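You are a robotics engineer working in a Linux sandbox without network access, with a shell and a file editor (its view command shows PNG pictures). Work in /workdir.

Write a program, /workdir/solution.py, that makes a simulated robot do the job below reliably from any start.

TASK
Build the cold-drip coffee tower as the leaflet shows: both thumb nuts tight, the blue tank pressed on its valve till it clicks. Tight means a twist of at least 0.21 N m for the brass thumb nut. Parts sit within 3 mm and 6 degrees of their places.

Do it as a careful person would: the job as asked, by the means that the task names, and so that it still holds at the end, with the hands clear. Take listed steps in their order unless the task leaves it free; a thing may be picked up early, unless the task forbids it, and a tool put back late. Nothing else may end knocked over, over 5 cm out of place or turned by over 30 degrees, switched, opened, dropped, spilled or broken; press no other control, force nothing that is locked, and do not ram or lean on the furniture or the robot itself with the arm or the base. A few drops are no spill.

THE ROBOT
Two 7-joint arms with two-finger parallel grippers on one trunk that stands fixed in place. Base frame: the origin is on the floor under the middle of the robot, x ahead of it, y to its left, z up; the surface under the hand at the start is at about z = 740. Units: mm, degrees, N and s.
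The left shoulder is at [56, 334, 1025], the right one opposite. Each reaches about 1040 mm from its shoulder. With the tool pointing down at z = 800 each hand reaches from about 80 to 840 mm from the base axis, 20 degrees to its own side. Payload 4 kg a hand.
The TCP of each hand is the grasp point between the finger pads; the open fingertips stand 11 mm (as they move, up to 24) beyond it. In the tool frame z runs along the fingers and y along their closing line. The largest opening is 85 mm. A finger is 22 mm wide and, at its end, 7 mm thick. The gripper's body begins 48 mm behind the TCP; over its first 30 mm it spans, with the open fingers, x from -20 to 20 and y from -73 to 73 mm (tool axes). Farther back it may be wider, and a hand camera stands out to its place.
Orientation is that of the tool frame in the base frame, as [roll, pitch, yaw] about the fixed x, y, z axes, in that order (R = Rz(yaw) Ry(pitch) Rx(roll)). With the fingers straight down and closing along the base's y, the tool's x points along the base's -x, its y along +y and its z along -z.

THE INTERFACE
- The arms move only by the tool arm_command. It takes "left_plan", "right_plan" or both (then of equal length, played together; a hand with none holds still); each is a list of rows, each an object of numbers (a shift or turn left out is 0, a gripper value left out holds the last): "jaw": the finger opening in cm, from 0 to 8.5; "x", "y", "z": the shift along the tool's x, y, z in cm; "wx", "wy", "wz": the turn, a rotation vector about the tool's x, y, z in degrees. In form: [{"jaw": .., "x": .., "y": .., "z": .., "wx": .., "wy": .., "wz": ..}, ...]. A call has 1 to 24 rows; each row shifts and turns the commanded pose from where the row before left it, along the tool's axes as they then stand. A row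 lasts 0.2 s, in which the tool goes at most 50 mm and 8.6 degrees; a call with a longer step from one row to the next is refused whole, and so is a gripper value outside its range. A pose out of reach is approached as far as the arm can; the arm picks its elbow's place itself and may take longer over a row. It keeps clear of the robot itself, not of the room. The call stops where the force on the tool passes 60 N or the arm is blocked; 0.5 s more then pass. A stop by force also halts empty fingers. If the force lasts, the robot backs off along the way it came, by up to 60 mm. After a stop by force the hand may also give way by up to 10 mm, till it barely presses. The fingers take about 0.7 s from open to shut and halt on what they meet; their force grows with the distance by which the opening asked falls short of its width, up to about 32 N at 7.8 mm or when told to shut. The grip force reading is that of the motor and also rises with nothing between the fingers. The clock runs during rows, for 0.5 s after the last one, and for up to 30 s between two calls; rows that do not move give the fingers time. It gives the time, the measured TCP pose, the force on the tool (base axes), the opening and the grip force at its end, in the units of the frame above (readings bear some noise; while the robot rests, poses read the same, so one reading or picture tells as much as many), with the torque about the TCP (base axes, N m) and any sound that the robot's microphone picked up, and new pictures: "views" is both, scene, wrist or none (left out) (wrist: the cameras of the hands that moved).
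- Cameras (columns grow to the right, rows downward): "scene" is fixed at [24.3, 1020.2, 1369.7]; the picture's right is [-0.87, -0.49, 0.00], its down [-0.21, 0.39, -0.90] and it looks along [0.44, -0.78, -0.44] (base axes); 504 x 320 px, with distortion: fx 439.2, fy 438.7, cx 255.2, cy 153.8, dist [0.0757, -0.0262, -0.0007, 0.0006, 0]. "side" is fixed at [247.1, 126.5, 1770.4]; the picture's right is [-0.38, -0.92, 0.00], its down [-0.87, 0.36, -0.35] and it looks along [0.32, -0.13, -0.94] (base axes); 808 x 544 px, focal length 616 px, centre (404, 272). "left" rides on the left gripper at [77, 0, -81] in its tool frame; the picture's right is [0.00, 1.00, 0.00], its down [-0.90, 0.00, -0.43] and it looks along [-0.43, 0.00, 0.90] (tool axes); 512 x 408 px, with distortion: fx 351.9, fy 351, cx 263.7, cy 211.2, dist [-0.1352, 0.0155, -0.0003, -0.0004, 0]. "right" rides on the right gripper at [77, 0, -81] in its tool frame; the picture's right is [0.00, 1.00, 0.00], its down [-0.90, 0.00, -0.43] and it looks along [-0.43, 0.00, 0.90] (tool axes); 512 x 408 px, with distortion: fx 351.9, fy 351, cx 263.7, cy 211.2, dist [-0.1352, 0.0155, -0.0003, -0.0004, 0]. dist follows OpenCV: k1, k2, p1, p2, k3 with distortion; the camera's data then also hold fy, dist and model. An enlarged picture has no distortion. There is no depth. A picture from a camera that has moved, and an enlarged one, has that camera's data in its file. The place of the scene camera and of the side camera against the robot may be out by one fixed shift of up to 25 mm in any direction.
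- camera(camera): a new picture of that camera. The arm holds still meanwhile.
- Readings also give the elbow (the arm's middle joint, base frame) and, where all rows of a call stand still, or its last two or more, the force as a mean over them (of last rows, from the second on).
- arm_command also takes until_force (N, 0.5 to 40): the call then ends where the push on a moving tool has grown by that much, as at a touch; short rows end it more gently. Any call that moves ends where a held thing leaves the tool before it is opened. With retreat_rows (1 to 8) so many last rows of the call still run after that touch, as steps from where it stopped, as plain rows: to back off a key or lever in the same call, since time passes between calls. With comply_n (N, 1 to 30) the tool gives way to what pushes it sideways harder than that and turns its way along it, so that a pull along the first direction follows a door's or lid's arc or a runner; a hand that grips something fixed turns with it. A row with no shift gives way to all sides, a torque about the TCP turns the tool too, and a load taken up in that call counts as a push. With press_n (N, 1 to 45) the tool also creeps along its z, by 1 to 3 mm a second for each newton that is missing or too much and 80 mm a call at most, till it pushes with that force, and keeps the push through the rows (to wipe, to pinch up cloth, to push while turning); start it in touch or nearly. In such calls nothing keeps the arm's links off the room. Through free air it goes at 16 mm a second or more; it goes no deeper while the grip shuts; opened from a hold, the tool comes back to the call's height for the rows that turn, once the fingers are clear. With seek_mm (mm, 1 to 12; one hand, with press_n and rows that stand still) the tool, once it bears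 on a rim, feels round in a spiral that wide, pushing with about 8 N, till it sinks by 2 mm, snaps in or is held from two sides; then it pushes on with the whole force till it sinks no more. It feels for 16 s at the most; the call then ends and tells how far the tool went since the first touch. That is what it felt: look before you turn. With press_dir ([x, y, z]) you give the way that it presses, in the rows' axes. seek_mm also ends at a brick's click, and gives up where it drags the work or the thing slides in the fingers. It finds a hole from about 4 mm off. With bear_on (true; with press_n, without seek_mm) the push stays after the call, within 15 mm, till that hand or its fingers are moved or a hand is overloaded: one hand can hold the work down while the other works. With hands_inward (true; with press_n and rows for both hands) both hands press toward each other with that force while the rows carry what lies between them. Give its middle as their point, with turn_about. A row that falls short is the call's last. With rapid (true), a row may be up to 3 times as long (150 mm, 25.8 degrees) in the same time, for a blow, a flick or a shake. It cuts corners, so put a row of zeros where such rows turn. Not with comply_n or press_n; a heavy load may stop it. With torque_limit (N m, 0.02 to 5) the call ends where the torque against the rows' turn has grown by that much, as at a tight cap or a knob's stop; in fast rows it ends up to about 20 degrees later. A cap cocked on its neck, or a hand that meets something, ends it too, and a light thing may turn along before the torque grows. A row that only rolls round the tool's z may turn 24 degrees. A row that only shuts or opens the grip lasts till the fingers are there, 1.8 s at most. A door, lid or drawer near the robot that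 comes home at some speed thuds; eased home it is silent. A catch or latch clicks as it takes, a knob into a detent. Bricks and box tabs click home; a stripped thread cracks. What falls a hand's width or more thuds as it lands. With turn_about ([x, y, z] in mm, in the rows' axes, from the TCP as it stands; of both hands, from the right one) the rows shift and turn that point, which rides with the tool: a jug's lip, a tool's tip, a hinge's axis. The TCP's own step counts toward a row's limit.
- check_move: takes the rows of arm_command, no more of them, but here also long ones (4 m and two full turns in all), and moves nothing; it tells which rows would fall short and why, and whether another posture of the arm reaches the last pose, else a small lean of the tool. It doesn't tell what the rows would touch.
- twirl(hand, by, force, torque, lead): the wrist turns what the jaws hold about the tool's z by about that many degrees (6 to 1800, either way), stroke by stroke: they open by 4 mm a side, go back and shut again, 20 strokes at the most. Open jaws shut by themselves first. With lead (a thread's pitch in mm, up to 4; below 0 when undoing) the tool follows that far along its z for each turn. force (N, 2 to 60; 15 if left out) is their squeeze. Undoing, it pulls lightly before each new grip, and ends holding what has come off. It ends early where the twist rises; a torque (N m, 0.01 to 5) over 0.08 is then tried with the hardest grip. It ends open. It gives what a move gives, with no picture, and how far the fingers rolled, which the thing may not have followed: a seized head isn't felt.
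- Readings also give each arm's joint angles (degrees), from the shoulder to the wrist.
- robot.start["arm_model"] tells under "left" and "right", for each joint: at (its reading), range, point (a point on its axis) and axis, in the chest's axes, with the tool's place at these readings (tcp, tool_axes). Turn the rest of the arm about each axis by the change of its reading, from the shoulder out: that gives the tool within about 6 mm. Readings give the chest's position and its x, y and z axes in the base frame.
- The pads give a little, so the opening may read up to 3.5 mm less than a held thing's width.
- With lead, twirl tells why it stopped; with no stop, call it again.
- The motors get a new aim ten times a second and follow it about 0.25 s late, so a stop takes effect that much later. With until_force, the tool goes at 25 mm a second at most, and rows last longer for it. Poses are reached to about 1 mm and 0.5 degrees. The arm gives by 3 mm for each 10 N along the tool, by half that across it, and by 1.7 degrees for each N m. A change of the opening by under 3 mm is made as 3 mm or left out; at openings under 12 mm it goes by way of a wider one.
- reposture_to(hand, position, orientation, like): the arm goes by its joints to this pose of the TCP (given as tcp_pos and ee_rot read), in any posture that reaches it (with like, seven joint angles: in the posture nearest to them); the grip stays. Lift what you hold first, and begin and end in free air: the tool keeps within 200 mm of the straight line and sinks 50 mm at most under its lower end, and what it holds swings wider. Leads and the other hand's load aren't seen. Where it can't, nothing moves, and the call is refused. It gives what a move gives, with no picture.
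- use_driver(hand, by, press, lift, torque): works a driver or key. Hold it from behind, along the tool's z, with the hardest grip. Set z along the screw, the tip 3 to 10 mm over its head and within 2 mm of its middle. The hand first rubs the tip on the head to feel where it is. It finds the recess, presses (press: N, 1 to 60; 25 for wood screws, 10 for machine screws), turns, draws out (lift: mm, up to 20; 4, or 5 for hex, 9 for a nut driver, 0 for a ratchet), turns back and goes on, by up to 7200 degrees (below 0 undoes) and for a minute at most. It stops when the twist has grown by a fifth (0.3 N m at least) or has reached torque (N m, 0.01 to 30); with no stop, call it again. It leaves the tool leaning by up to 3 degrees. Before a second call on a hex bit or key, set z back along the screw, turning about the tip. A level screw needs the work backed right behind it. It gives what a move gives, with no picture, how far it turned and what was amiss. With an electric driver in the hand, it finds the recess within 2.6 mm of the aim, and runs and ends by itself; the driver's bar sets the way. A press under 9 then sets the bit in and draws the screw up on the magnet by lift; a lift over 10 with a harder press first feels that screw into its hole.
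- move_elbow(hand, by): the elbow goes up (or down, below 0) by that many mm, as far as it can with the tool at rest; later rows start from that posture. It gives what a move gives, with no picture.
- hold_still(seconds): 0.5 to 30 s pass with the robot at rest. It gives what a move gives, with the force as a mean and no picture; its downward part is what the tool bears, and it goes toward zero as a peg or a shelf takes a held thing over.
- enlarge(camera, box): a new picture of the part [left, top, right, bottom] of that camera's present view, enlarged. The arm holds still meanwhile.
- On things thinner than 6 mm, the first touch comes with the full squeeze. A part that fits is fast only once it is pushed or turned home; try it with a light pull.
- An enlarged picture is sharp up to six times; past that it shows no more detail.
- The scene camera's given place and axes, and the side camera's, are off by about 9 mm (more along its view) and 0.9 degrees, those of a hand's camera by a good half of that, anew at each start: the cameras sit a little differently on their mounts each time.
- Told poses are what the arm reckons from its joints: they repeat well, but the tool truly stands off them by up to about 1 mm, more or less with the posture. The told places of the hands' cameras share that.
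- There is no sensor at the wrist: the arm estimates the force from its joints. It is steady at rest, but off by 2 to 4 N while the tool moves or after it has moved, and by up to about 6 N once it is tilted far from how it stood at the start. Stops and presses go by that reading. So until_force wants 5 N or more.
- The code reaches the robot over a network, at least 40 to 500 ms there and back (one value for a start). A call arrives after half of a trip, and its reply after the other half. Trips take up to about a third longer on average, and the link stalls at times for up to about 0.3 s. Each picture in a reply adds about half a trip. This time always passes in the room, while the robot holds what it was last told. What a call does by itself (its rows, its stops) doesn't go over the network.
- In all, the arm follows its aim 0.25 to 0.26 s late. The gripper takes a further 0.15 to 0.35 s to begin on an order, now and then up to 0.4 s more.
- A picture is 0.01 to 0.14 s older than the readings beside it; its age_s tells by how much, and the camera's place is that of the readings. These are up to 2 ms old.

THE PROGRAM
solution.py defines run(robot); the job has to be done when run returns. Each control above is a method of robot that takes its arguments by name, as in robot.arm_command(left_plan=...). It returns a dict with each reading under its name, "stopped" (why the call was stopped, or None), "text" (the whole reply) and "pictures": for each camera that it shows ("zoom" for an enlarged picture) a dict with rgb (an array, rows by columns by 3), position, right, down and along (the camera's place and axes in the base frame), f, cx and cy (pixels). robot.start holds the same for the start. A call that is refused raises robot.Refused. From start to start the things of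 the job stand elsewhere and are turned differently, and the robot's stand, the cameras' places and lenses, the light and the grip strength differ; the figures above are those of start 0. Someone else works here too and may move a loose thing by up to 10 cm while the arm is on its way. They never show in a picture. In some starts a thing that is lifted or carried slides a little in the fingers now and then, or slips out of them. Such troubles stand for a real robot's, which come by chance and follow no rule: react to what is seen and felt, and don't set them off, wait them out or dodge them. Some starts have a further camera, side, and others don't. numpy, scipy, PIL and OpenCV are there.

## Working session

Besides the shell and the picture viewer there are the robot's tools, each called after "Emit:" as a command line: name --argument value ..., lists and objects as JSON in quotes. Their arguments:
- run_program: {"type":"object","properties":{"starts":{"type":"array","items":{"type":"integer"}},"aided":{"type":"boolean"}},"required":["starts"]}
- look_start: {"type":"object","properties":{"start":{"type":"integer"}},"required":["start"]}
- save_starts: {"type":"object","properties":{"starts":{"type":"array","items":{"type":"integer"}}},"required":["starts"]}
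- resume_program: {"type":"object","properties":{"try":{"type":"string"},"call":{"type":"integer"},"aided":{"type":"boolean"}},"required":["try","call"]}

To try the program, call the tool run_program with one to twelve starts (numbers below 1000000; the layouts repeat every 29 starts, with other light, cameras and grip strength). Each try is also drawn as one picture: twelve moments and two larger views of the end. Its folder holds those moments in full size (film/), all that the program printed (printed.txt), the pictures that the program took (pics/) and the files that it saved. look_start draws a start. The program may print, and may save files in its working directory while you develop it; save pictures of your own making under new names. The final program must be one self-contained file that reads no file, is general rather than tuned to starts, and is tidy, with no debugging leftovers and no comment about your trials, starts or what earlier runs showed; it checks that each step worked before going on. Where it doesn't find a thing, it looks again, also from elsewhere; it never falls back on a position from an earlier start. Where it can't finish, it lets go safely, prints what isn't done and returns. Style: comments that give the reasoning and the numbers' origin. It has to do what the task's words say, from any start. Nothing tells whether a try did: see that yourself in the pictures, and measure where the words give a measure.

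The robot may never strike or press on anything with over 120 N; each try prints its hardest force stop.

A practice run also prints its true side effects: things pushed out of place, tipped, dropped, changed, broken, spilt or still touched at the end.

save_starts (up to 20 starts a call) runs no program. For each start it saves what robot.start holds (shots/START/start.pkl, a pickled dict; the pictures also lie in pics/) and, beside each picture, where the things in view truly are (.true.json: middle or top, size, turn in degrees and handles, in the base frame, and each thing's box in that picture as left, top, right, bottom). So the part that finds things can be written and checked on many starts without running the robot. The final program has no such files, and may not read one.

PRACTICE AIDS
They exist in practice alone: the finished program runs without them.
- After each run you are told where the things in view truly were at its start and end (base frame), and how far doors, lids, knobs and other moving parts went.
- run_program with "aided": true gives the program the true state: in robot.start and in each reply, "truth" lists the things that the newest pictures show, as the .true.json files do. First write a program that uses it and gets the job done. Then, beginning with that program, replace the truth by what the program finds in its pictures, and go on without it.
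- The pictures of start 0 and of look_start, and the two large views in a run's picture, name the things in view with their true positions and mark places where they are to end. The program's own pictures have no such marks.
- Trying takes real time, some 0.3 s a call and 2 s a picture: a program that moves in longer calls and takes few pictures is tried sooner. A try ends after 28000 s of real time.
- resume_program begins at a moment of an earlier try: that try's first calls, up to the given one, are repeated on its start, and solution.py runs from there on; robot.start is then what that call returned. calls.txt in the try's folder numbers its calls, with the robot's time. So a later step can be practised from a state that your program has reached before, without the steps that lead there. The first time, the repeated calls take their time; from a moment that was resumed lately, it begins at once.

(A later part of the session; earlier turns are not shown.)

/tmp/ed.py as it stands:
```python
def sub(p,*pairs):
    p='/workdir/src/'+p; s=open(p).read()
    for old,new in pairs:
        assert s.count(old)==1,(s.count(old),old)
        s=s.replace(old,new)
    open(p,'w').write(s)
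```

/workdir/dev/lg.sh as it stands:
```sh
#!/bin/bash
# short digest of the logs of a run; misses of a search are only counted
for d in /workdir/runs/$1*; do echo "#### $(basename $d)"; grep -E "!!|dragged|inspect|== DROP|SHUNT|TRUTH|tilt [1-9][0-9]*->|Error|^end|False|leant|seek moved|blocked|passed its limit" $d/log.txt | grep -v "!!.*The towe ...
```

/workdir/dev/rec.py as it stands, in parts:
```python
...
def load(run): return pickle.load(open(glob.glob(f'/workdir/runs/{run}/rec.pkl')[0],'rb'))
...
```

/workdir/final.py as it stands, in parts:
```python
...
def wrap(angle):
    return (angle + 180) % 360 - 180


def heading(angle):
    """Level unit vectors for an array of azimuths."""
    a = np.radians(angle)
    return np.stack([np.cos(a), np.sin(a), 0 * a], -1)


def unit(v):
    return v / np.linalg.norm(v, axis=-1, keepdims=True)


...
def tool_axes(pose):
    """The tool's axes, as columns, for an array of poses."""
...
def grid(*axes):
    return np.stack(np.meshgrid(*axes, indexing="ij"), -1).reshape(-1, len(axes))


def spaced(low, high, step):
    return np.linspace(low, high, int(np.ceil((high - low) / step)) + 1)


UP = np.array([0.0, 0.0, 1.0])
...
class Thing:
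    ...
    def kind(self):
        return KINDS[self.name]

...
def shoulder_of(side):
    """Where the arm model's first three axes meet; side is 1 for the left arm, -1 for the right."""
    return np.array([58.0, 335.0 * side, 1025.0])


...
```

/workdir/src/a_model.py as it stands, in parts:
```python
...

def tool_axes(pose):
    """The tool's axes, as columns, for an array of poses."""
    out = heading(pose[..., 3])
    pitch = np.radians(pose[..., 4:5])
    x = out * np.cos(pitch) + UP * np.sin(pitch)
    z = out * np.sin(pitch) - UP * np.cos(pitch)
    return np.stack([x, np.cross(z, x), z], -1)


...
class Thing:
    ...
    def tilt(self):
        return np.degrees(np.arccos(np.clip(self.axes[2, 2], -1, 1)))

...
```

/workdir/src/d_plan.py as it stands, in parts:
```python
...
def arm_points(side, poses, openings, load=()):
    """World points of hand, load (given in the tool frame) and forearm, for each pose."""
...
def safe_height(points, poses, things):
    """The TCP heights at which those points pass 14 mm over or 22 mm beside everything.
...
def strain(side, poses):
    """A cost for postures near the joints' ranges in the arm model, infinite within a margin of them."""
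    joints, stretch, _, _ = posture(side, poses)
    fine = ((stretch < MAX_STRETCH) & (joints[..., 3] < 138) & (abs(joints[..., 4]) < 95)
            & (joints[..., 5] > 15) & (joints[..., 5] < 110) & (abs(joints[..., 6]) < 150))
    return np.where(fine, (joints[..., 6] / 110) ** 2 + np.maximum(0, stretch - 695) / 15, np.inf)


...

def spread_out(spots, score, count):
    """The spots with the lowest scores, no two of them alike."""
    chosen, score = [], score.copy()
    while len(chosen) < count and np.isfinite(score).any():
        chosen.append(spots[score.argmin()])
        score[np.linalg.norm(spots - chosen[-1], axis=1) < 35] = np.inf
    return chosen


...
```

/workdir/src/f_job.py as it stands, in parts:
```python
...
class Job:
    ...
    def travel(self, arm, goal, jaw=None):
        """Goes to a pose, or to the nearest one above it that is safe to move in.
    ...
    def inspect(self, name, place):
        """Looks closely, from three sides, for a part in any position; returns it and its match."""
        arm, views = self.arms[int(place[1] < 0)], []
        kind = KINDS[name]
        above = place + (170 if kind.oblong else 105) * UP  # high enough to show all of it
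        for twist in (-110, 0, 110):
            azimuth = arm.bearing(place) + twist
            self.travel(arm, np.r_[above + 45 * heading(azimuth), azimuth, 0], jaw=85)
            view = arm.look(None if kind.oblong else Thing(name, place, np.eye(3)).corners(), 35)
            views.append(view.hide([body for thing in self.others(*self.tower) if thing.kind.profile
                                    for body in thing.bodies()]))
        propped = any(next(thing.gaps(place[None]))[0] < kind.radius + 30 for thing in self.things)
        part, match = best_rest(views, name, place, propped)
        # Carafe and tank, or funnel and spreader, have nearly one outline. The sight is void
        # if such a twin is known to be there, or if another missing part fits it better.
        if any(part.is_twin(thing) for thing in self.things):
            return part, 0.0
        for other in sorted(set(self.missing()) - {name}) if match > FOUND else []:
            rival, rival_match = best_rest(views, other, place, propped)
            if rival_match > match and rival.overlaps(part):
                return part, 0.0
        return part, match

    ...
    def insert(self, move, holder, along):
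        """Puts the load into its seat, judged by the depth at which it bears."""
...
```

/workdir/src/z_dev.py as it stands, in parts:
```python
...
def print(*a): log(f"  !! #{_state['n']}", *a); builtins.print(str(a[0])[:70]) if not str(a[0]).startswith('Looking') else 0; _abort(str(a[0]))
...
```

Emit:
run_program --starts '[71,72,73,74,75,76,77]' --aided true

```text
start 71: the program ran to its end; ended at 1354 s after 528 calls; force stops 0; side effects: none; picture: runs/034_start71/film.png
truly, at the start (base frame, mm): tower base middle [635.0, 8.0, 849.0], turned -90.0 degrees; clear carafe middle [474.0, 146.0, 770.0], turned 36.0 degrees; black funnel middle [758.0, 281.0, 748.0], turned 176.0 degrees; dark shelf board middle [576.0, 242.0, 746.0], turned -97.0 degrees; amber grounds cup middle [506.0, 55.0, 767.0], turned -7.0 degrees; mesh filter middle [680.0, 245.0, 761.0], turned 59.0 degrees; white drip spreader middle [793.0, 49.0, 747.0], turned 45.0 degrees; pale shelf board middle [656.0, -413.0, 746.0], turned 129.0 degrees; steel drip valve middle [680.0, -201.0, 761.0], turned 46.0 degrees; wooden tank lid middle [514.0, -268.0, 752.0], turned 80.0 degrees; brass thumb nut middle [499.0, -192.0, 747.0], turned -39.0 degrees; brass thumb nut middle [732.0, -108.0, 747.0], turned -135.0 degrees; blue water tank middle [490.0, -31.0, 773.0], turned 19.0 degrees
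truly, at the end (base frame, mm): tower base middle [635.0, 8.0, 849.0], turned -90.0 degrees; clear carafe middle [636.0, 7.0, 792.0], turned 29.0 degrees; black funnel middle [636.0, 7.0, 822.0], turned 131.0 degrees; dark shelf board middle [635.0, 7.0, 858.0], turned -90.0 degrees; amber grounds cup middle [636.0, 7.0, 869.0], turned 7.0 degrees; mesh filter middle [636.0, 7.0, 866.0], turned 29.0 degrees; white drip spreader middle [636.0, 6.0, 896.0], turned 1.0 degrees; pale shelf board middle [635.0, 8.0, 942.0], turned -89.0 degrees; steel drip valve middle [634.0, 8.0, 947.0], turned 62.0 degrees; wooden tank lid middle [633.0, 7.0, 1023.0], turned 103.0 degrees; brass thumb nut middle [635.0, -62.0, 955.0], turned -86.0 degrees; brass thumb nut middle [634.0, 78.0, 955.0], turned -86.0 degrees; blue water tank middle [634.0, 8.0, 985.0], turned 36.0 degrees
The tower stands, with both nuts tight and the tank clicked home.

start 72: the program ran to its end; ended at 2340 s after 731 calls; force stops 0; side effects: none; picture: runs/034_start72/film.png
truly, at the start (base frame, mm): tower base middle [633.0, -42.0, 849.0], turned -101.0 degrees; clear carafe middle [771.0, -125.0, 770.0], turned 162.0 degrees; black funnel middle [497.0, 10.0, 748.0], turned -87.0 degrees; dark shelf board middle [546.0, 189.0, 746.0], turned 122.0 degrees; amber grounds cup middle [764.0, 60.0, 767.0], turned -157.0 degrees; mesh filter middle [930.0, 144.0, 761.0], turned -95.0 degrees; white drip spreader middle [702.0, 240.0, 747.0], turned -154.0 degrees; pale shelf board middle [644.0, -285.0, 746.0], turned -89.0 degrees; steel drip valve middle [731.0, -423.0, 761.0], turned 162.0 degrees; wooden tank lid middle [553.0, -207.0, 752.0], turned -138.0 degrees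; brass thumb nut middle [409.0, -104.0, 747.0], turned 167.0 degrees; brass thumb nut middle [444.0, -287.0, 747.0], turned -128.0 degrees; blue water tank middle [755.0, -284.0, 773.0], turned 109.0 degrees
truly, at the end (base frame, mm): tower base middle [623.0, -39.0, 849.0], turned -95.0 degrees; clear carafe middle [623.0, -39.0, 792.0], turned -166.0 degrees; black funnel middle [623.0, -39.0, 822.0], turned -85.0 degrees; dark shelf board middle [624.0, -40.0, 858.0], turned 85.0 degrees; amber grounds cup middle [624.0, -40.0, 869.0], turned 167.0 degrees; mesh filter middle [894.0, 35.0, 755.0], turned -74.0 degrees; white drip spreader middle [702.0, 240.0, 747.0], turned -154.0 degrees; pale shelf board middle [644.0, -285.0, 746.0], turned -89.0 degrees; steel drip valve middle [731.0, -423.0, 761.0], turned 162.0 degrees; wooden tank lid middle [553.0, -207.0, 752.0], turned -138.0 degrees; brass thumb nut middle [409.0, -104.0, 747.0], turned 167.0 degrees; brass thumb nut middle [444.0, -287.0, 747.0], turned -128.0 degrees; blue water tank middle [755.0, -284.0, 773.0], turned 109.0 degrees
Starting afresh: the filter cannot be found.
Starting afresh: the filter cannot be found.
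Starting afresh: the filter cannot be found.
Starting afresh: the filter cannot be found.
Not done: filter, spreader, pale board, nut, nut, valve, tank, lid.

start 73: the program ran to its end; ended at 1400 s after 544 calls; force stops 0; side effects: none; picture: runs/034_start73/film.png
truly, at the start (base frame, mm): tower base middle [595.0, -107.0, 849.0], turned 85.0 degrees; clear carafe middle [739.0, -46.0, 770.0], turned -82.0 degrees; black funnel middle [443.0, 113.0, 748.0], turned 114.0 degrees; dark shelf board middle [594.0, 128.0, 746.0], turned -94.0 degrees; amber grounds cup middle [712.0, 64.0, 767.0], turned -84.0 degrees; mesh filter middle [521.0, 95.0, 761.0], turned 93.0 degrees; white drip spreader middle [742.0, 205.0, 747.0], turned 164.0 degrees; pale shelf board middle [455.0, -148.0, 746.0], turned 77.0 degrees; steel drip valve middle [750.0, -411.0, 761.0], turned -159.0 degrees; wooden tank lid middle [524.0, -319.0, 752.0], turned -135.0 degrees; brass thumb nut middle [708.0, -206.0, 747.0], turned -73.0 degrees; brass thumb nut middle [667.0, -436.0, 747.0], turned -98.0 degrees; blue water tank middle [538.0, -525.0, 773.0], turned 156.0 degrees
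truly, at the end (base frame, mm): tower base middle [595.0, -107.0, 849.0], turned 85.0 degrees; clear carafe middle [596.0, -107.0, 792.0], turned -63.0 degrees; black funnel middle [596.0, -107.0, 822.0], turned 124.0 degrees; dark shelf board middle [596.0, -107.0, 858.0], turned -95.0 degrees; amber grounds cup middle [596.0, -107.0, 869.0], turned -119.0 degrees; mesh filter middle [596.0, -107.0, 866.0], turned 73.0 degrees; white drip spreader middle [596.0, -108.0, 896.0], turned 117.0 degrees; pale shelf board middle [596.0, -107.0, 942.0], turned 85.0 degrees; steel drip valve middle [595.0, -107.0, 947.0], turned -127.0 degrees; wooden tank lid middle [596.0, -107.0, 1023.0], turned -125.0 degrees; brass thumb nut middle [589.0, -177.0, 955.0], turned -79.0 degrees; brass thumb nut middle [601.0, -38.0, 955.0], turned -79.0 degrees; blue water tank middle [595.0, -107.0, 985.0], turned -163.0 degrees
The tower stands, with both nuts tight and the tank clicked home.

start 74: the program ran to its end; ended at 1354 s after 532 calls; force stops 0; side effects: none; picture: runs/034_start74/film.png
truly, at the start (base frame, mm): tower base middle [412.0, -13.0, 849.0], turned 103.0 degrees; clear carafe middle [426.0, 211.0, 770.0], turned 149.0 degrees; black funnel middle [569.0, 443.0, 748.0], turned -15.0 degrees; dark shelf board middle [527.0, 237.0, 746.0], turned -84.0 degrees; amber grounds cup middle [632.0, 239.0, 767.0], turned -108.0 degrees; mesh filter middle [757.0, 452.0, 761.0], turned -90.0 degrees; white drip spreader middle [822.0, 275.0, 747.0], turned 61.0 degrees; pale shelf board middle [546.0, -93.0, 746.0], turned 97.0 degrees; steel drip valve middle [521.0, -335.0, 761.0], turned 13.0 degrees; wooden tank lid middle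 [638.0, 74.0, 752.0], turned 103.0 degrees; brass thumb nut middle [674.0, -130.0, 747.0], turned 73.0 degrees; brass thumb nut middle [594.0, -301.0, 747.0], turned 150.0 degrees; blue water tank middle [543.0, 85.0, 773.0], turned -22.0 degrees; leaflet middle [840.0, -36.0, 873.0], turned -89.0 degrees
truly, at the end (base frame, mm): tower base middle [412.0, -13.0, 849.0], turned 103.0 degrees; clear carafe middle [413.0, -12.0, 792.0], turned 147.0 degrees; black funnel middle [413.0, -12.0, 822.0], turned -40.0 degrees; dark shelf board middle [412.0, -13.0, 858.0], turned 103.0 degrees; amber grounds cup middle [412.0, -13.0, 869.0], turned -125.0 degrees; mesh filter middle [412.0, -14.0, 866.0], turned -152.0 degrees; white drip spreader middle [412.0, -13.0, 896.0], turned 15.0 degrees; pale shelf board middle [412.0, -14.0, 942.0], turned 103.0 degrees; steel drip valve middle [413.0, -13.0, 947.0], turned 49.0 degrees; wooden tank lid middle [413.0, -13.0, 1023.0], turned 79.0 degrees; brass thumb nut middle [396.0, 55.0, 955.0], turned 82.0 degrees; brass thumb nut middle [429.0, -81.0, 955.0], turned 157.0 degrees; blue water tank middle [413.0, -13.0, 985.0], turned -40.0 degrees
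The tower stands, with both nuts tight and the tank clicked home.

start 75: the program ran to its end; ended at 1420 s after 633 calls; force stops 0; side effects: none; picture: runs/034_start75/film.png
truly, at the start (base frame, mm): tower base middle [662.0, 28.0, 849.0], turned 3.0 degrees; clear carafe middle [703.0, 201.0, 770.0], turned 129.0 degrees; black funnel middle [616.0, 162.0, 748.0], turned 86.0 degrees; dark shelf board middle [469.0, 265.0, 746.0], turned -98.0 degrees; amber grounds cup middle [636.0, 366.0, 767.0], turned 169.0 degrees; mesh filter middle [455.0, 480.0, 761.0], turned 88.0 degrees; white drip spreader middle [606.0, 252.0, 747.0], turned 28.0 degrees; pale shelf board middle [550.0, -159.0, 746.0], turned -87.0 degrees; steel drip valve middle [534.0, -325.0, 761.0], turned -130.0 degrees; wooden tank lid middle [671.0, -169.0, 752.0], turned -156.0 degrees; brass thumb nut middle [431.0, -138.0, 747.0], turned 123.0 degrees; brass thumb nut middle [751.0, -265.0, 747.0], turned -90.0 degrees; blue water tank middle [449.0, 26.0, 773.0], turned -143.0 degrees
truly, at the end (base frame, mm): tower base middle [564.0, 17.0, 849.0], turned 3.0 degrees; clear carafe middle [563.0, 17.0, 792.0], turned 116.0 degrees; black funnel middle [564.0, 17.0, 822.0], turned 82.0 degrees; dark shelf board middle [564.0, 17.0, 858.0], turned 3.0 degrees; amber grounds cup middle [565.0, 18.0, 869.0], turned 143.0 degrees; mesh filter middle [565.0, 18.0, 866.0], turned 51.0 degrees; white drip spreader middle [565.0, 18.0, 896.0], turned 10.0 degrees; pale shelf board middle [564.0, 17.0, 942.0], turned 3.0 degrees; steel drip valve middle [564.0, 16.0, 947.0], turned -105.0 degrees; wooden tank lid middle [564.0, 16.0, 1023.0], turned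 -138.0 degrees; brass thumb nut middle [494.0, 13.0, 955.0], turned 142.0 degrees; brass thumb nut middle [634.0, 21.0, 955.0], turned -54.0 degrees; blue water tank middle [564.0, 16.0, 985.0], turned -133.0 degrees
The tower stands, with both nuts tight and the tank clicked home.

start 76: the program ran to its end; ended at 1384 s after 586 calls; force stops 0; side effects: none; picture: runs/034_start76/film.png
truly, at the start (base frame, mm): tower base middle [635.0, 5.0, 849.0], turned 66.0 degrees; clear carafe middle [424.0, 63.0, 770.0], turned -176.0 degrees; black funnel middle [471.0, -22.0, 748.0], turned -31.0 degrees; dark shelf board middle [521.0, 255.0, 746.0], turned 6.0 degrees; amber grounds cup middle [780.0, -243.0, 767.0], turned -81.0 degrees; mesh filter middle [776.0, 8.0, 761.0], turned -62.0 degrees; white drip spreader middle [753.0, 201.0, 747.0], turned 96.0 degrees; pale shelf board middle [665.0, -338.0, 746.0], turned 85.0 degrees; steel drip valve middle [638.0, -510.0, 761.0], turned 23.0 degrees; wooden tank lid middle [560.0, -171.0, 752.0], turned 166.0 degrees; brass thumb nut middle [822.0, -323.0, 747.0], turned -152.0 degrees; brass thumb nut middle [429.0, -247.0, 747.0], turned 153.0 degrees; blue water tank middle [465.0, -139.0, 773.0], turned -13.0 degrees
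truly, at the end (base frame, mm): tower base middle [617.0, 18.0, 849.0], turned 78.0 degrees; clear carafe middle [616.0, 19.0, 792.0], turned 165.0 degrees; black funnel middle [616.0, 19.0, 822.0], turned -50.0 degrees; dark shelf board middle [617.0, 19.0, 858.0], turned -102.0 degrees; amber grounds cup middle [618.0, 18.0, 869.0], turned -56.0 degrees; mesh filter middle [618.0, 18.0, 866.0], turned -89.0 degrees; white drip spreader middle [618.0, 18.0, 896.0], turned 46.0 degrees; pale shelf board middle [618.0, 19.0, 942.0], turned 78.0 degrees; steel drip valve middle [618.0, 18.0, 947.0], turned 64.0 degrees; wooden tank lid middle [617.0, 18.0, 1023.0], turned -175.0 degrees; brass thumb nut middle [632.0, 87.0, 955.0], turned -142.0 degrees; brass thumb nut middle [603.0, -50.0, 955.0], turned 123.0 degrees; blue water tank middle [618.0, 18.0, 985.0], turned 14.0 degrees
The tower stands, with both nuts tight and the tank clicked home.

start 77: the program ran to its end; ended at 1195 s after 518 calls; force stops 0; side effects: none; picture: runs/034_start77/film.png
truly, at the start (base frame, mm): tower base middle [557.0, -62.0, 849.0], turned -97.0 degrees; clear carafe middle [514.0, 165.0, 770.0], turned -33.0 degrees; black funnel middle [440.0, 80.0, 748.0], turned -92.0 degrees; dark shelf board middle [667.0, 188.0, 746.0], turned -77.0 degrees; amber grounds cup middle [719.0, 3.0, 767.0], turned -81.0 degrees; mesh filter middle [378.0, 257.0, 761.0], turned -142.0 degrees; white drip spreader middle [495.0, 259.0, 747.0], turned 63.0 degrees; pale shelf board middle [605.0, -426.0, 746.0], turned -118.0 degrees; steel drip valve middle [729.0, -307.0, 761.0], turned -103.0 degrees; wooden tank lid middle [677.0, -102.0, 752.0], turned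 115.0 degrees; brass thumb nut middle [449.0, -29.0, 747.0], turned -124.0 degrees; brass thumb nut middle [471.0, -531.0, 747.0], turned -115.0 degrees; blue water tank middle [431.0, -119.0, 773.0], turned -122.0 degrees; leaflet middle [895.0, -132.0, 873.0], turned -83.0 degrees
truly, at the end (base frame, mm): tower base middle [557.0, -62.0, 849.0], turned -97.0 degrees; clear carafe middle [556.0, -62.0, 792.0], turned -40.0 degrees; black funnel middle [556.0, -62.0, 822.0], turned -92.0 degrees; dark shelf board middle [557.0, -62.0, 858.0], turned -97.0 degrees; amber grounds cup middle [556.0, -62.0, 869.0], turned -110.0 degrees; mesh filter middle [557.0, -62.0, 866.0], turned -172.0 degrees; white drip spreader middle [557.0, -61.0, 896.0], turned 40.0 degrees; pale shelf board middle [557.0, -62.0, 942.0], turned -97.0 degrees; steel drip valve middle [556.0, -62.0, 947.0], turned -73.0 degrees; wooden tank lid middle [556.0, -62.0, 1023.0], turned 123.0 degrees; brass thumb nut middle [548.0, -131.0, 955.0], turned 166.0 degrees; brass thumb nut middle [565.0, 8.0, 955.0], turned -80.0 degrees; blue water tank middle [556.0, -62.0, 985.0], turned -167.0 degrees
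The tower stands, with both nuts tight and the tank clicked home.
```

```bash
cd /workdir; dev/lg.sh 034 150 8 | grep -v "^end"; grep -A42 "install ('filter'" runs/034_start72/log.txt | sed 's/  */ /g' | cut -c1-200 | head -60
```

```text
#### 034_start71
#### 034_start72
 (4 misses)
 dragged to [623 -40] 85
 (3 misses)
 !! #342 Starting afresh: the filter cannot be found.
 (5 misses)
 !! #424 Starting afresh: the filter cannot be found.
 (2 misses)
 !! #483 SLIP
#### 034_start73
 !! #243 the spreader is not where it should be.
#### 034_start74
#### 034_start75
 dragged to [565 18] 3
 !! #206 the dark board is not where it should be.
#### 034_start76
 dragged to [617 18] 78
#### 034_start77
== #301 t=781.6 install ('filter', 'cup', 0)
 #313 reposture right elbow off [21. 60. 6.]
 #322 route left miss [-218. 59. -0. -0. -0.] joints [ 6. 59. -25. 52. 22. 73. 97.] off [-3. 1. -7. -0. 6. 1. -3.]
 #324 route left miss [-280. 62. 0. 0. 0.] joints [ 9. 56. -6. 53. 5. 70. -2.] off [ 4. -1. 11. 1. -10. -1. 6.]
 #326 route left miss [-173. 29. 0. -0. 0.] joints [ 11. 67. 10. 30. -9. 84. -104.] off [ 5. -1. 25. 2. -23. -1. 7.]
 #327 inspect filter at [929. 144. 740.] 24s m=0.48 tilt 3 low -0.7 err [-1.7 -0.7 0.4] tilt 0
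 #334 move_elbow ['by 71'] F [-0.3, -1.5, -0.4] [0.15, -0.12, -0.07] [343.9, -189.5, 845.5] 85.3 
 #335 inspect filter at [ 372. -224. 740.] 7s m=0.25 tilt 106 low -0.2 err [-568.2 -373.9 -9.1] tilt 0
 #339 route right miss [-5. -3. 33. -0. 0.] joints [27. 59. -1. 22. 1. 99. 0.] off [ 2. -2. 15. 3. -14. -2. 3.]
 #342 inspect filter at [622. -40. 846.] 27s m=0.33 tilt 138 low 134.1 err [-301.1 -180.1 132. ] tilt 0
 survey #342 worst [('valve', np.float64(1.5)), ('spreader', np.float64(1.2))] tube [array([ 501., -378.])]
 base err [-0. -0.6 -0. ] tilt 0 dyaw 0.3
 !! #342 Starting afresh: the filter cannot be found.
Traceback (most recent call last):
 File "solution.py", line 1924, in build
 File "solution.py", line 1795, in install
 File "solution.py", line 1178, in loose
<run_path>.Trouble: the filter cannot be found

 #348 reposture left elbow off [ 5. -56. 5.]
 #349 reposture right elbow off [ 7. 67. 5.]
 #369 route left miss [-217. 58. 2. -0. 0.] joints [ 1. 62. -39. 51. 35. 76. 91.] off [ -8. 4. -22. 0. 20. 3. -9.]
 #371 route left miss [-279. 61. -1. 0. 0.] joints [ 3. 58. -23. 52. 20. 72. -10.] off [-3. 1. -5. 0. 5. 0. -2.]
 #373 route left miss [-173. 30. 1. 0. -0.] joints [ 8. 67. -6. 30. 5. 83. -108.] off [ 2. -1. 10. 2. -10. -2. 3.]
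 #374 inspect filter at [928. 144. 740.] 25s m=0.46 tilt 1 low 0.1 err [-1.9 -0.7 0.4] tilt 0
 #381 move_elbow ['by 63'] F [-2.9, -2.1, -2.4] [0.27, -0.47, 0.01] [342.4, -185.9, 844.4] 85.3 
 #382 inspect filter at [ 372. -220. 740.] 7s m=0.15 tilt 177 low 0.8 err [-553.5 -369.7 0.6] tilt 0
 survey #382 worst [('spreader', np.float64(1.4)), ('valve', np.float64(1.4))] tube [array([ 501., -378.])]
 base err [-0. -0.8 -0. ] tilt 0 dyaw 0.4
== #382 t=1069.7 install ('filter', 'cup', 0)
 #395 reposture right elbow off [18. 52. 6.]
 #404 route left miss [-215. 60. -0. 0. -0.] joints [ 3. 60. -32. 51. 28. 75. 93.] off [ -5. 2. -14. 0. 13. 2. -6.]
 #406 route left miss [-279. 62. -0. -0. 0.] joints [ 6. 57. -16. 53. 14. 71. -6.] off [ 0. -0. 2. 1. -1. -1. 1.]
 #408 route left miss [-172. 28. -0. 0. -0.] joints [ 9. 67. 1. 29. -1. 84. -107.] off [ 3. -1. 17. 1. -16. -0. 5.]
 #409 inspect filter at [928. 144. 740.] 26s m=0.46 tilt 2 low -0.4 err [-1.7 -0.7 0.1] tilt 0
 #416 move_elbow ['by 70'] F [-1.7, -1.3, -0.8] [0.13, -0.37, -0.11] [343.1, -189.6, 844.6] 85.3 
 #417 inspect filter at [ 372. -224. 740.] 7s m=0.27 tilt 105 low -0.6 err [-568.9 -373.7 -9. ] tilt 0
 #421 route right miss [-6. -3. 32. 0. 0.] joints [27. 59. -1. 21. 1. 99. 0.] off [ 2. -2. 15. 4. -13. -2. 3.]
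 #424 inspect filter at [623. -40. 846.] 24s m=0.31 tilt 40 low 129.2 err [-311.3 -185.6 135.7] tilt 0
 survey #424 worst [('valve', np.float64(1.5)), ('spreader', np.float64(1.2))] tube [array([ 500., -378.])]
 base err [-0.2 -0.6 -0. ] tilt 0 dyaw 0.3
 !! #424 Starting afresh: the filter cannot be found.
Traceback (most recent call last):
 File "solution.py", line 1924, in build
 File "solution.py", line 1795, in install
 File "solution.py", line 1178, in loose
<run_path>.Trouble: the filter cannot be found

 #430 reposture left elbow off [ 3. -47. 5.]
 #431 reposture right elbow off [ 6. 67. 5.]
 #451 route left miss [-216. 60. 0. -0. -0.] joints [ 1. 62. -39. 51. 35. 76. 91.] off [ -8. 4. -22. 0. 19. 3. -9.]
 #453 route left miss [-280. 61. 0. 0. 0.] joints [ 3. 58. -23. 53. 20. 72. -10.] off [-2. 1. -5. 0. 5. 0. -2.]
 #455 route left miss [-172. 29. -1. 0. -0.] joints [ 8. 67. -6. 30. 5. 83. -108.] off [ 2. -1. 10. 1. -9. -1. 3.]
 #456 inspect filter at [928. 144. 740.] 25s m=0.46 tilt 1 low -0.8 err [-1.1 -0.8 -0.4] tilt 0
 #463 move_elbow ['by 63'] F [-3.5, -3.2, -2.0] [0.5, -0.62, 0.0] [344.0, -189.5, 845.6] 85.3 
 #464 inspect filter at [ 372. -224. 740.] 7s m=0.26 tilt 104 low -0.3 err [-568.7 -373.5 -8.4] tilt 0
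 #466 route left miss [-200. 55. -1. -0. -0.] joints [ 0. 66. -48. 47. 44. 80. 89.] off [ -9. 6. -31. -0. 28. 6. -11.]
 #468 route left miss [-272. 62. -0. 0. 0.] joints [ 0. 60. -34. 52. 30. 74. -15.] off [ -6. 3. -16. 0. 15. 2. -7.]
 #470 route left miss [-165. 29. -1. 0. -0.] joints [ 5. 68. -21. 29. 19. 84. -113.] off [-2. 0. -5. 1. 4. -1. -1.]
 #471 inspect filter at [920. 140. 740.] 23s m=0.60 tilt 1 low 0.6 err [-2.7 -0.5 0.8] tilt 0
```

View /workdir/runs/034_start72/film.png

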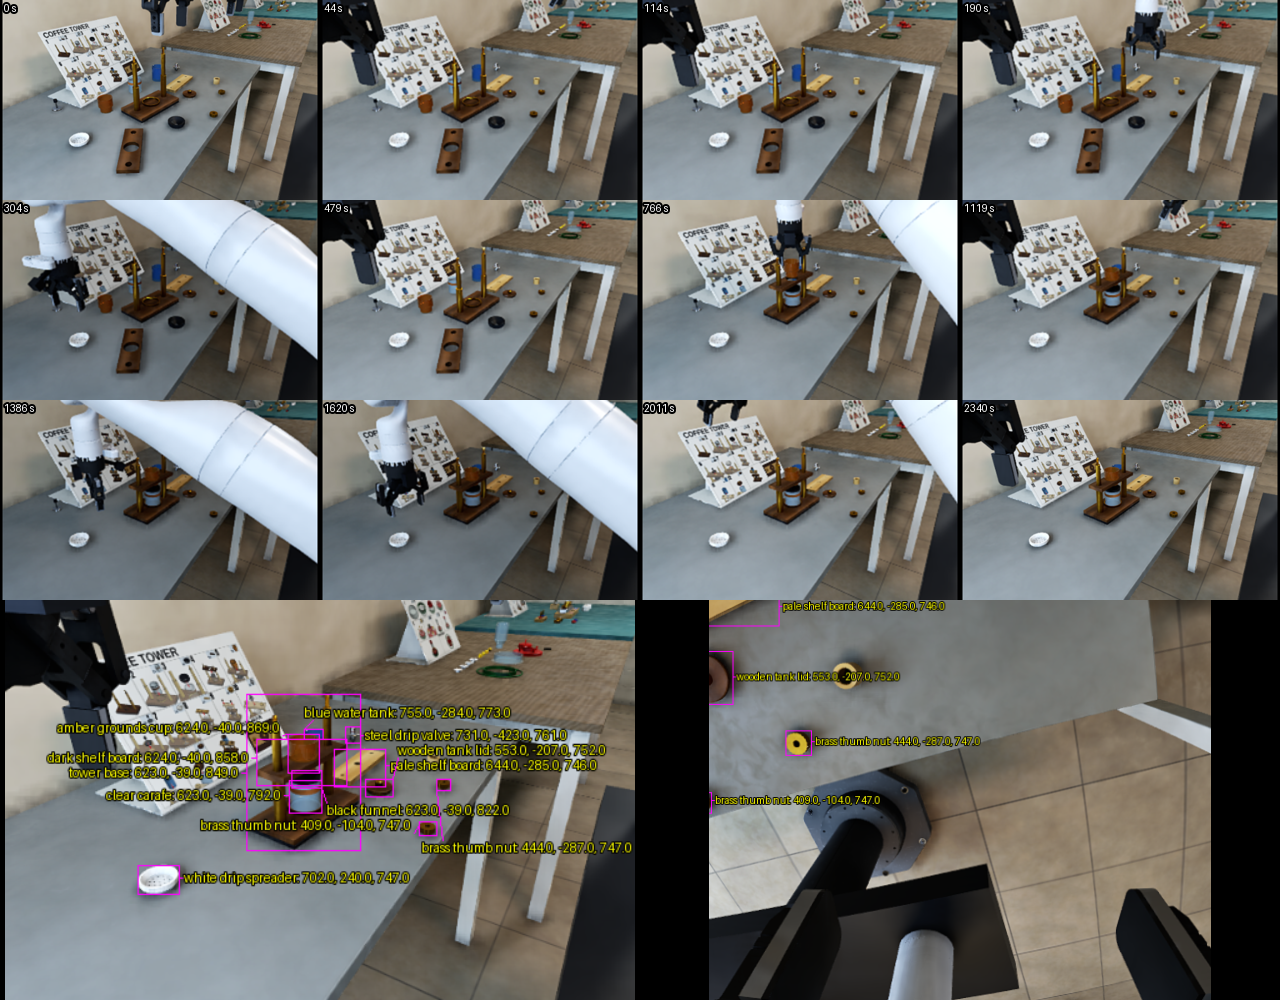

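```bash
cd /workdir; grep -vE "route|Traceback|File|Trouble:|^$|base err|reposture|move_elbow" runs/034_start72/log.txt | sed 's/  */ /g' | cut -c1-190 | awk '/#471/{p=1} p' | head -48; echo; head -16 runs/034_start72/log.txt | grep -v route | sed 's/  */ /g'| cut -c1-170; python3 - <<'EOF'
import sys; sys.path.insert(0,'/workdir/dev')
from rec import *
R=load('034_start72')
for n,m in R['maps'][:3]: print(n,[(a,b[:2].round().tolist(),round(S.Thing(a,b,c).yaw)) for a,b,c in m if a in('leaflet','filter')])
EOF
```

```text
 #471 inspect filter at [920. 140. 740.] 23s m=0.60 tilt 1 low 0.6 err [-2.7 -0.5 0.8] tilt 0
 survey #471 worst [('filter', np.float64(2.5)), ('spreader', np.float64(1.4))] tube [array([ 500., -378.])]
== #471 t=1396.3 install ('filter', 'cup', 0)
 plan filter at [927. 144.] left pitch 44 az -37->-75 cost 16.2 RELAY [ 560. -340.] tilt 0->0
 #473 fit filter approach m=1.26 d=[ 0.3 -0.1 0. ] err [-2.2 -0.4 0. ] tilt 0
 #476 fit filter grip m=1.16 d=[-0.4 -0.1 0. ] err [-2.6 -0.5 0. ] tilt 0
 #481 fit filter grip m=0.87 d=[-0.8 -1.1 0. ] err [-2.4 -0.6 0. ] tilt 0
 #483 arm_command ['stopped in row 4 (left hand): the held thing left the tool'] F [-0.1, 0.7, 1.9] [0.13, 0.39, -0.25] [917.5, 149.7, 830.9] 0.0 
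 !! #483 Looking again: the left arm stopped on its way up: stopped in row 4 (left hand): the held thing left the tool; the commanded pose is now the measured one.
 #513 inspect filter at [ 363. -148. 740.] 7s m=0.16 tilt 178 low 0.6 err [-531.5 -194.7 6.3] tilt 107
 #523 inspect filter at [ 372. -224. 740.] 7s m=0.23 tilt 108 low -0.6 err [-543. -239. -3.5] tilt 107
 #530 inspect filter at [926. 142. 740.] 25s m=0.04 tilt 107 low -0.6 err [ 29.9 105.9 -3.8] tilt 107
 #537 inspect filter at [968. 142. 740.] 23s m=-0.06 tilt 120 low 16.2 err [ 77.5 108.4 16.4] tilt 107
 #544 inspect filter at [947. 178. 740.] 7s m=0.04 tilt 110 low -0.4 err [ 53.5 141.9 -2.8] tilt 107
 #551 inspect filter at [905. 178. 740.] 8s m=0.04 tilt 106 low -0.1 err [ 11.9 143.1 -2.7] tilt 107
 #558 inspect filter at [884. 142. 740.] 25s m=0.18 tilt 140 low 0.2 err [-19.9 79.5 4.2] tilt 107
 #565 inspect filter at [905. 105. 740.] 24s m=0.44 tilt 158 low 16.1 err [16. 70.8 22.1] tilt 107
 #572 inspect filter at [947. 105. 740.] 25s m=0.25 tilt 106 low -0.2 err [51.8 81.2 -2.8] tilt 107
 TRUTH odd {'filter': [([894.0, 35.0, 755.0], 107)]}
 survey #572 worst [('valve', np.float64(1.8)), ('spreader', np.float64(1.5))] tube [array([ 501., -378.])]
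 #598 inspect filter at [ 364. -148. 740.] 7s m=0.18 tilt 177 low -0.1 err [-530.4 -196. 5.6] tilt 107
 #608 inspect filter at [ 372. -224. 740.] 7s m=0.14 tilt 177 low 1.3 err [-519.2 -266.9 7. ] tilt 107
 #615 inspect filter at [623. -40. 846.] 24s m=0.28 tilt 160 low 113.0 err [-279. -71.8 119.1] tilt 107
 TRUTH odd {'filter': [([894.0, 35.0, 755.0], 107)]}
 survey #615 worst [('valve', np.float64(1.8)), ('spreader', np.float64(1.4))] tube [array([ 501., -378.])]
 !! #615 Starting afresh: the filter cannot be found.
 #673 inspect filter at [ 368. -156. 740.] 8s m=0.15 tilt 109 low -0.2 err [-546. -204.4 -2.7] tilt 107
 #683 inspect filter at [372. -32. 740.] 7s m=0.17 tilt 107 low -0.6 err [-530.6 -42.8 -3.7] tilt 107
 TRUTH odd {'filter': [([894.0, 35.0, 755.0], 107)]}
 survey #683 worst [('spreader', np.float64(1.5)), ('valve', np.float64(1.5))] tube [array([ 500., -379.])]
== #683 t=2164.8 install ('filter', 'cup', 0)
 #711 inspect filter at [ 363. -148. 740.] 7s m=0.18 tilt 15 low -0.1 err [-525.3 -206.3 9.7] tilt 107
 #721 inspect filter at [ 372. -220. 740.] 6s m=0.16 tilt 177 low 0.3 err [-517.9 -260.9 6. ] tilt 107
 #729 inspect filter at [623. -40. 846.] 25s m=0.33 tilt 139 low 134.0 err [-265.2 -71.2 137.9] tilt 107
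 TRUTH odd {'filter': [([894.0, 35.0, 755.0], 107)]}
 survey #729 worst [('valve', np.float64(1.6)), ('spreader', np.float64(1.4))] tube [array([ 500., -378.])]
 !! #729 Starting afresh: the filter cannot be found.
 !! #731 Not done: filter, spreader, pale board, nut, nut, valve, tank, lid.
end 731 2339.3 {'filter': [([894.0, 35.0, 755.0], 107)]}

 #4 reposture left elbow off [ 29. 120. -45.]
 #5 reposture right elbow off [ 16. -89. -28.]
 #29 reposture left elbow off [ 24. -69. 6.]
 #42 reposture right elbow off [25. 69. 6.]
 survey #49 worst [('valve', np.float64(9.0)), ('carafe', np.float64(7.7))] tube [array([ 500., -384.])]
 base err [-1.8 1.4 0. ] tilt 0 dyaw 0.3
 mount left True on spreader [ 2.88 -0.86 -14.46 -0.05 0.15 0.5 ] rms [0.11 0.11 0.4 ] err [-1.9 -0.5 0.5] tilt 0
 #84 reposture right elbow off [ 5. 16. 2.]
 #87 move_elbow ['by 66'] F [-1.2, -1.3, 0.0] [0.1, -0.24, -0.16] [604.5, -180.6, 849.7] 85.3 
 mount right True on lid [-3.35 -2.14 17.53 0.13 0.05 -0.05] rms [0.2 0.23 0.38] err [-0.1 -0.3 0. ] tilt 0
 #103 reposture right elbow off [22. 60. 5.]
 #117 inspect filter at [928. 144. 740.] 27s m=0.43 tilt 1 low 0.1 err [-1.9 -0.7 0.3] tilt 0
 #124 move_elbow ['by 70'] F [-1.6, -1.7, -1.6] [0.2, -0.27, -0.08] [342.6, -189.0, 845.1] 85.3 
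49 [('leaflet', [863.0, -112.0], 2)]
125 [('leaflet', [863.0, -112.0], 0)]
175 [('leaflet', [863.0, -112.0], 0)]
```

```bash
cd /workdir; python3 - <<'EOF'
import sys; sys.path.insert(0,'/tmp')
from ed import sub
sub('f_job.py',
('''        above = place + (170 if kind.oblong else 105) * UP  # high enough to show all of it
        for twist in (-110, 0, 110):
            azimuth = arm.bearing(place) + twist
            self.travel(arm, np.r_[above + 45 * heading(azimuth), azimuth, 0], jaw=85)
''','''        for pose in lookouts(arm, place, 170 if kind.oblong else 105, self.things):
            self.travel(arm, pose, jaw=85)
'''))
sub('d_plan.py',
('''def spread_out(spots, score, count):
''','''def lookouts(arm, place, depth, things):
    """Three poses that show a place, that far beyond the fingers, from different sides.

    Slanting sights from all round are best. Far off, only a leaning hand gets near enough.
    """
    bearing = arm.bearing(place)
    poses = grid([0], [0], [0], bearing + spaced(-110, 110, 22), spaced(0, 60, 12))
    axes = tool_axes(poses)
    poses[:, :3] = place - axes @ [-45, 0, depth]
    rise = np.maximum(0, safe_height(arm_points(arm.side, poses, [85]), poses, things) - poses[:, 2])
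    poses[:, 2] += rise
    sights = unit(poses[:, :3] + axes @ arm.lens_place - place)
    aside = np.degrees(np.arccos(-(sights * (axes @ arm.lens_axes[2])).sum(1)))  # the picture shows 30 degrees
    cost = np.where(np.isfinite(strain(arm.side, poses)), rise / 10 + 5 * np.maximum(aside - 18, 0), np.inf)
    for wanted in unit(heading(bearing + np.array([-110, 0, 110])) + 1.5 * UP):
        best = (cost + np.degrees(np.arccos(np.minimum(1, sights @ wanted)))).argmin()
        cost = cost + 20 * (sights @ sights[best] > 0.97)
        yield poses[best]


def spread_out(spots, score, count):
'''))
EOF
./mk.sh; cat > dev/t23.py <<'EOF'
from rec import *
R=load('034_start72')
n,st,area=R['states'][3]
things=[S.Thing(d['name'],d['place'],d['axes'],d['fallen']) for d in st]
class A(S.Arm):
    def __init__(s,side):
        s.side=side; s.shoulder=S.shoulder_of(side)[:2]; s.lens_place=np.array([77,0,-81.]); s.lens_axes=np.array([[0,1,0],[-.9026,0,-.4305],[-.4305,0,.9026]])
import time
for p in [(930,144),(500,300),(372,-224),(700,-40),(800,-100),(850,500),(1000,300),(620,60),(340,330),(780,0),(450,0),(600,650)]:
    p=np.array([*p,740.]); a=A(1 if p[1]>0 else -1); t0=time.time()
    ps=list(S.lookouts(a,p,105,things)); out=[]
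    for q in ps:
        e=q[:3]+S.tool_axes(q)@a.lens_place-p
        out.append(f"tw {q[3]-a.bearing(p):.0f} p {q[4]:.0f} z {q[2]-740:.0f} view {np.degrees(np.arccos(e[2]/np.linalg.norm(e))):.0f}@{S.wrap(np.degrees(np.arctan2(e[1],e[0]))-a.bearing(p)):.0f} {'' if np.isfinite(S.strain(a.side,q)) else 'X'}")
    print(p[:2],' | '.join(out),f'{time.time()-t0:.1f}s')
EOF
cd dev; python3 t23.py
```

```text
[930. 144.] tw 44 p 60 z 187 view 19@-136  | tw -22 p 36 z 149 view 2@158  | tw -44 p 60 z 95 view 26@136  0.0s
[500. 300.] tw -110 p 0 z 105 view 33@-110  | tw 0 p 0 z 105 view 33@0  | tw 110 p 0 z 105 view 33@110  0.0s
[ 372. -224.] tw -110 p 0 z 105 view 33@-110  | tw 0 p 0 z 105 view 33@0  | tw 110 p 0 z 105 view 33@110  0.0s
[700. -40.] tw -66 p 12 z 136 view 19@-66  | tw -22 p 12 z 112 view 21@-22  | tw 110 p 0 z 181 view 25@110  0.0s
[ 800. -100.] tw 66 p 60 z 95 view 26@-114  | tw 0 p 24 z 114 view 9@-0  | tw -66 p 48 z 136 view 13@114  0.0s
[850. 500.] tw 44 p 60 z 95 view 26@-136  | tw 0 p 24 z 114 view 9@0  | tw -44 p 60 z 95 view 26@136  0.0s
[1000.  300.] tw 22 p 48 z 104 view 15@-158  | tw -22 p 60 z 95 view 26@158  | tw -22 p 60 z 95 view 26@158  0.0s
[620.  60.] tw -110 p 12 z 245 view 13@-110  | tw -110 p 12 z 245 view 13@-110  | tw -110 p 12 z 245 view 13@-110  0.0s
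[340. 330.] tw -110 p 0 z 105 view 33@-110  | tw 0 p 0 z 105 view 33@0  | tw 110 p 0 z 105 view 33@110  0.0s
[780.   0.] tw 44 p 60 z 135 view 22@-136  | tw 0 p 24 z 114 view 9@0  | tw -44 p 60 z 238 view 16@136  0.0s
[450.   0.] tw -110 p 0 z 105 view 33@-110  | tw 0 p 0 z 105 view 33@0  | tw 110 p 0 z 105 view 33@110  0.0s
[600. 650.] tw -110 p 0 z 105 view 33@-110  | tw 0 p 0 z 105 view 33@0  | tw 110 p 0 z 105 view 33@110  0.0s/workdir/final.py:940: RuntimeWarning: invalid value encountered in arccos
  aside = np.degrees(np.arccos(-(sights * (axes @ arm.lens_axes[2])).sum(1)))  # the picture shows 30 degrees
```

```bash
cd /workdir; python3 - <<'EOF'
import sys; sys.path.insert(0,'/tmp')
from ed import sub
sub('d_plan.py',
('''    aside = np.degrees(np.arccos(-(sights * (axes @ arm.lens_axes[2])).sum(1)))  # the picture shows 30 degrees
    cost = np.where(np.isfinite(strain(arm.side, poses)), rise / 10 + 5 * np.maximum(aside - 18, 0), np.inf)
    for wanted in unit(heading(bearing + np.array([-110, 0, 110])) + 1.5 * UP):
        best = (cost + np.degrees(np.arccos(np.minimum(1, sights @ wanted)))).argmin()
        cost = cost + 20 * (sights @ sights[best] > 0.97)
        yield poses[best]
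''','''    aside = angle_between(-sights, axes @ arm.lens_axes[2])  # the picture ends at 30 degrees
    cost = strain(arm.side, poses) + poses[:, 4] / 8 + rise / 10 + 5 * np.maximum(aside - 18, 0)
    for wanted in heading(bearing + np.array([-110, 0, 110])) + 1.5 * UP:
        best = (cost + angle_between(sights, wanted)).argmin()
        cost += np.maximum(0, 25 - angle_between(sights, sights[best]))
        yield poses[best]
'''),
('sights = unit(poses[:, :3] + axes @ arm.lens_place - place)','sights = poses[:, :3] + axes @ arm.lens_place - place'))
sub('a_model.py',
('''def tool_axes(pose):
''','''def angle_between(a, b):
    return np.degrees(np.arctan2(np.linalg.norm(np.cross(a, b), axis=-1), (a * b).sum(-1)))


def tool_axes(pose):
'''),
('return np.degrees(np.arccos(np.clip(self.axes[2, 2], -1, 1)))','return angle_between(self.axes[:, 2], UP)'))
EOF
./mk.sh; cd dev; sed -i 's/(600,650)\]/(600,650),(623,-40),(690,-20),(560,-40)]/' t23.py; python3 t23.py
```

```text
[930. 144.] tw 44 p 60 z 187 view 19@-136  | tw -22 p 36 z 149 view 2@158  | tw -44 p 60 z 95 view 26@136  0.0s
[500. 300.] tw -110 p 0 z 105 view 33@-110  | tw 0 p 0 z 105 view 33@0  | tw 110 p 0 z 105 view 33@110  0.0s
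[ 372. -224.] tw -110 p 0 z 105 view 33@-110  | tw 0 p 0 z 105 view 33@0  | tw 110 p 0 z 105 view 33@110  0.0s
[700. -40.] tw -66 p 12 z 136 view 19@-66  | tw 0 p 12 z 143 view 19@0  | tw 110 p 0 z 181 view 25@110  0.0s
[ 800. -100.] tw 66 p 60 z 95 view 26@-114  | tw 0 p 24 z 114 view 9@-0  | tw -66 p 48 z 136 view 13@114  0.0s
[850. 500.] tw 44 p 60 z 95 view 26@-136  | tw 0 p 24 z 114 view 9@0  | tw -44 p 60 z 95 view 26@136  0.0s
[1000.  300.] tw 22 p 48 z 104 view 15@-158  | tw -22 p 48 z 104 view 15@158  | tw -22 p 60 z 95 view 26@158  0.0s
[620.  60.] tw -110 p 0 z 243 view 21@-110  | tw -22 p 0 z 221 view 22@-22  | tw 110 p 0 z 148 view 28@110  0.0s
[340. 330.] tw -110 p 0 z 105 view 33@-110  | tw 0 p 0 z 105 view 33@0  | tw 110 p 0 z 105 view 33@110  0.0s
[780.   0.] tw 44 p 48 z 110 view 14@-136  | tw 22 p 24 z 114 view 9@22  | tw -44 p 60 z 238 view 16@136  0.0s
[450.   0.] tw -110 p 0 z 105 view 33@-110  | tw 0 p 0 z 105 view 33@0  | tw 110 p 0 z 105 view 33@110  0.0s
[600. 650.] tw -110 p 0 z 105 view 33@-110  | tw 0 p 0 z 105 view 33@0  | tw 110 p 0 z 105 view 33@110  0.0s
[623. -40.] tw -110 p 0 z 206 view 23@-110  | tw 44 p 12 z 183 view 16@44  | tw -44 p 60 z 143 view 22@136  0.0s
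[690. -20.] tw -66 p 12 z 168 view 17@-66  | tw -22 p 12 z 112 view 21@-22  | tw 110 p 0 z 191 view 24@110  0.0s
[560. -40.] tw -88 p 0 z 184 view 25@-88  | tw 0 p 0 z 198 view 24@0  | tw 110 p 0 z 110 view 33@110  0.0s
```

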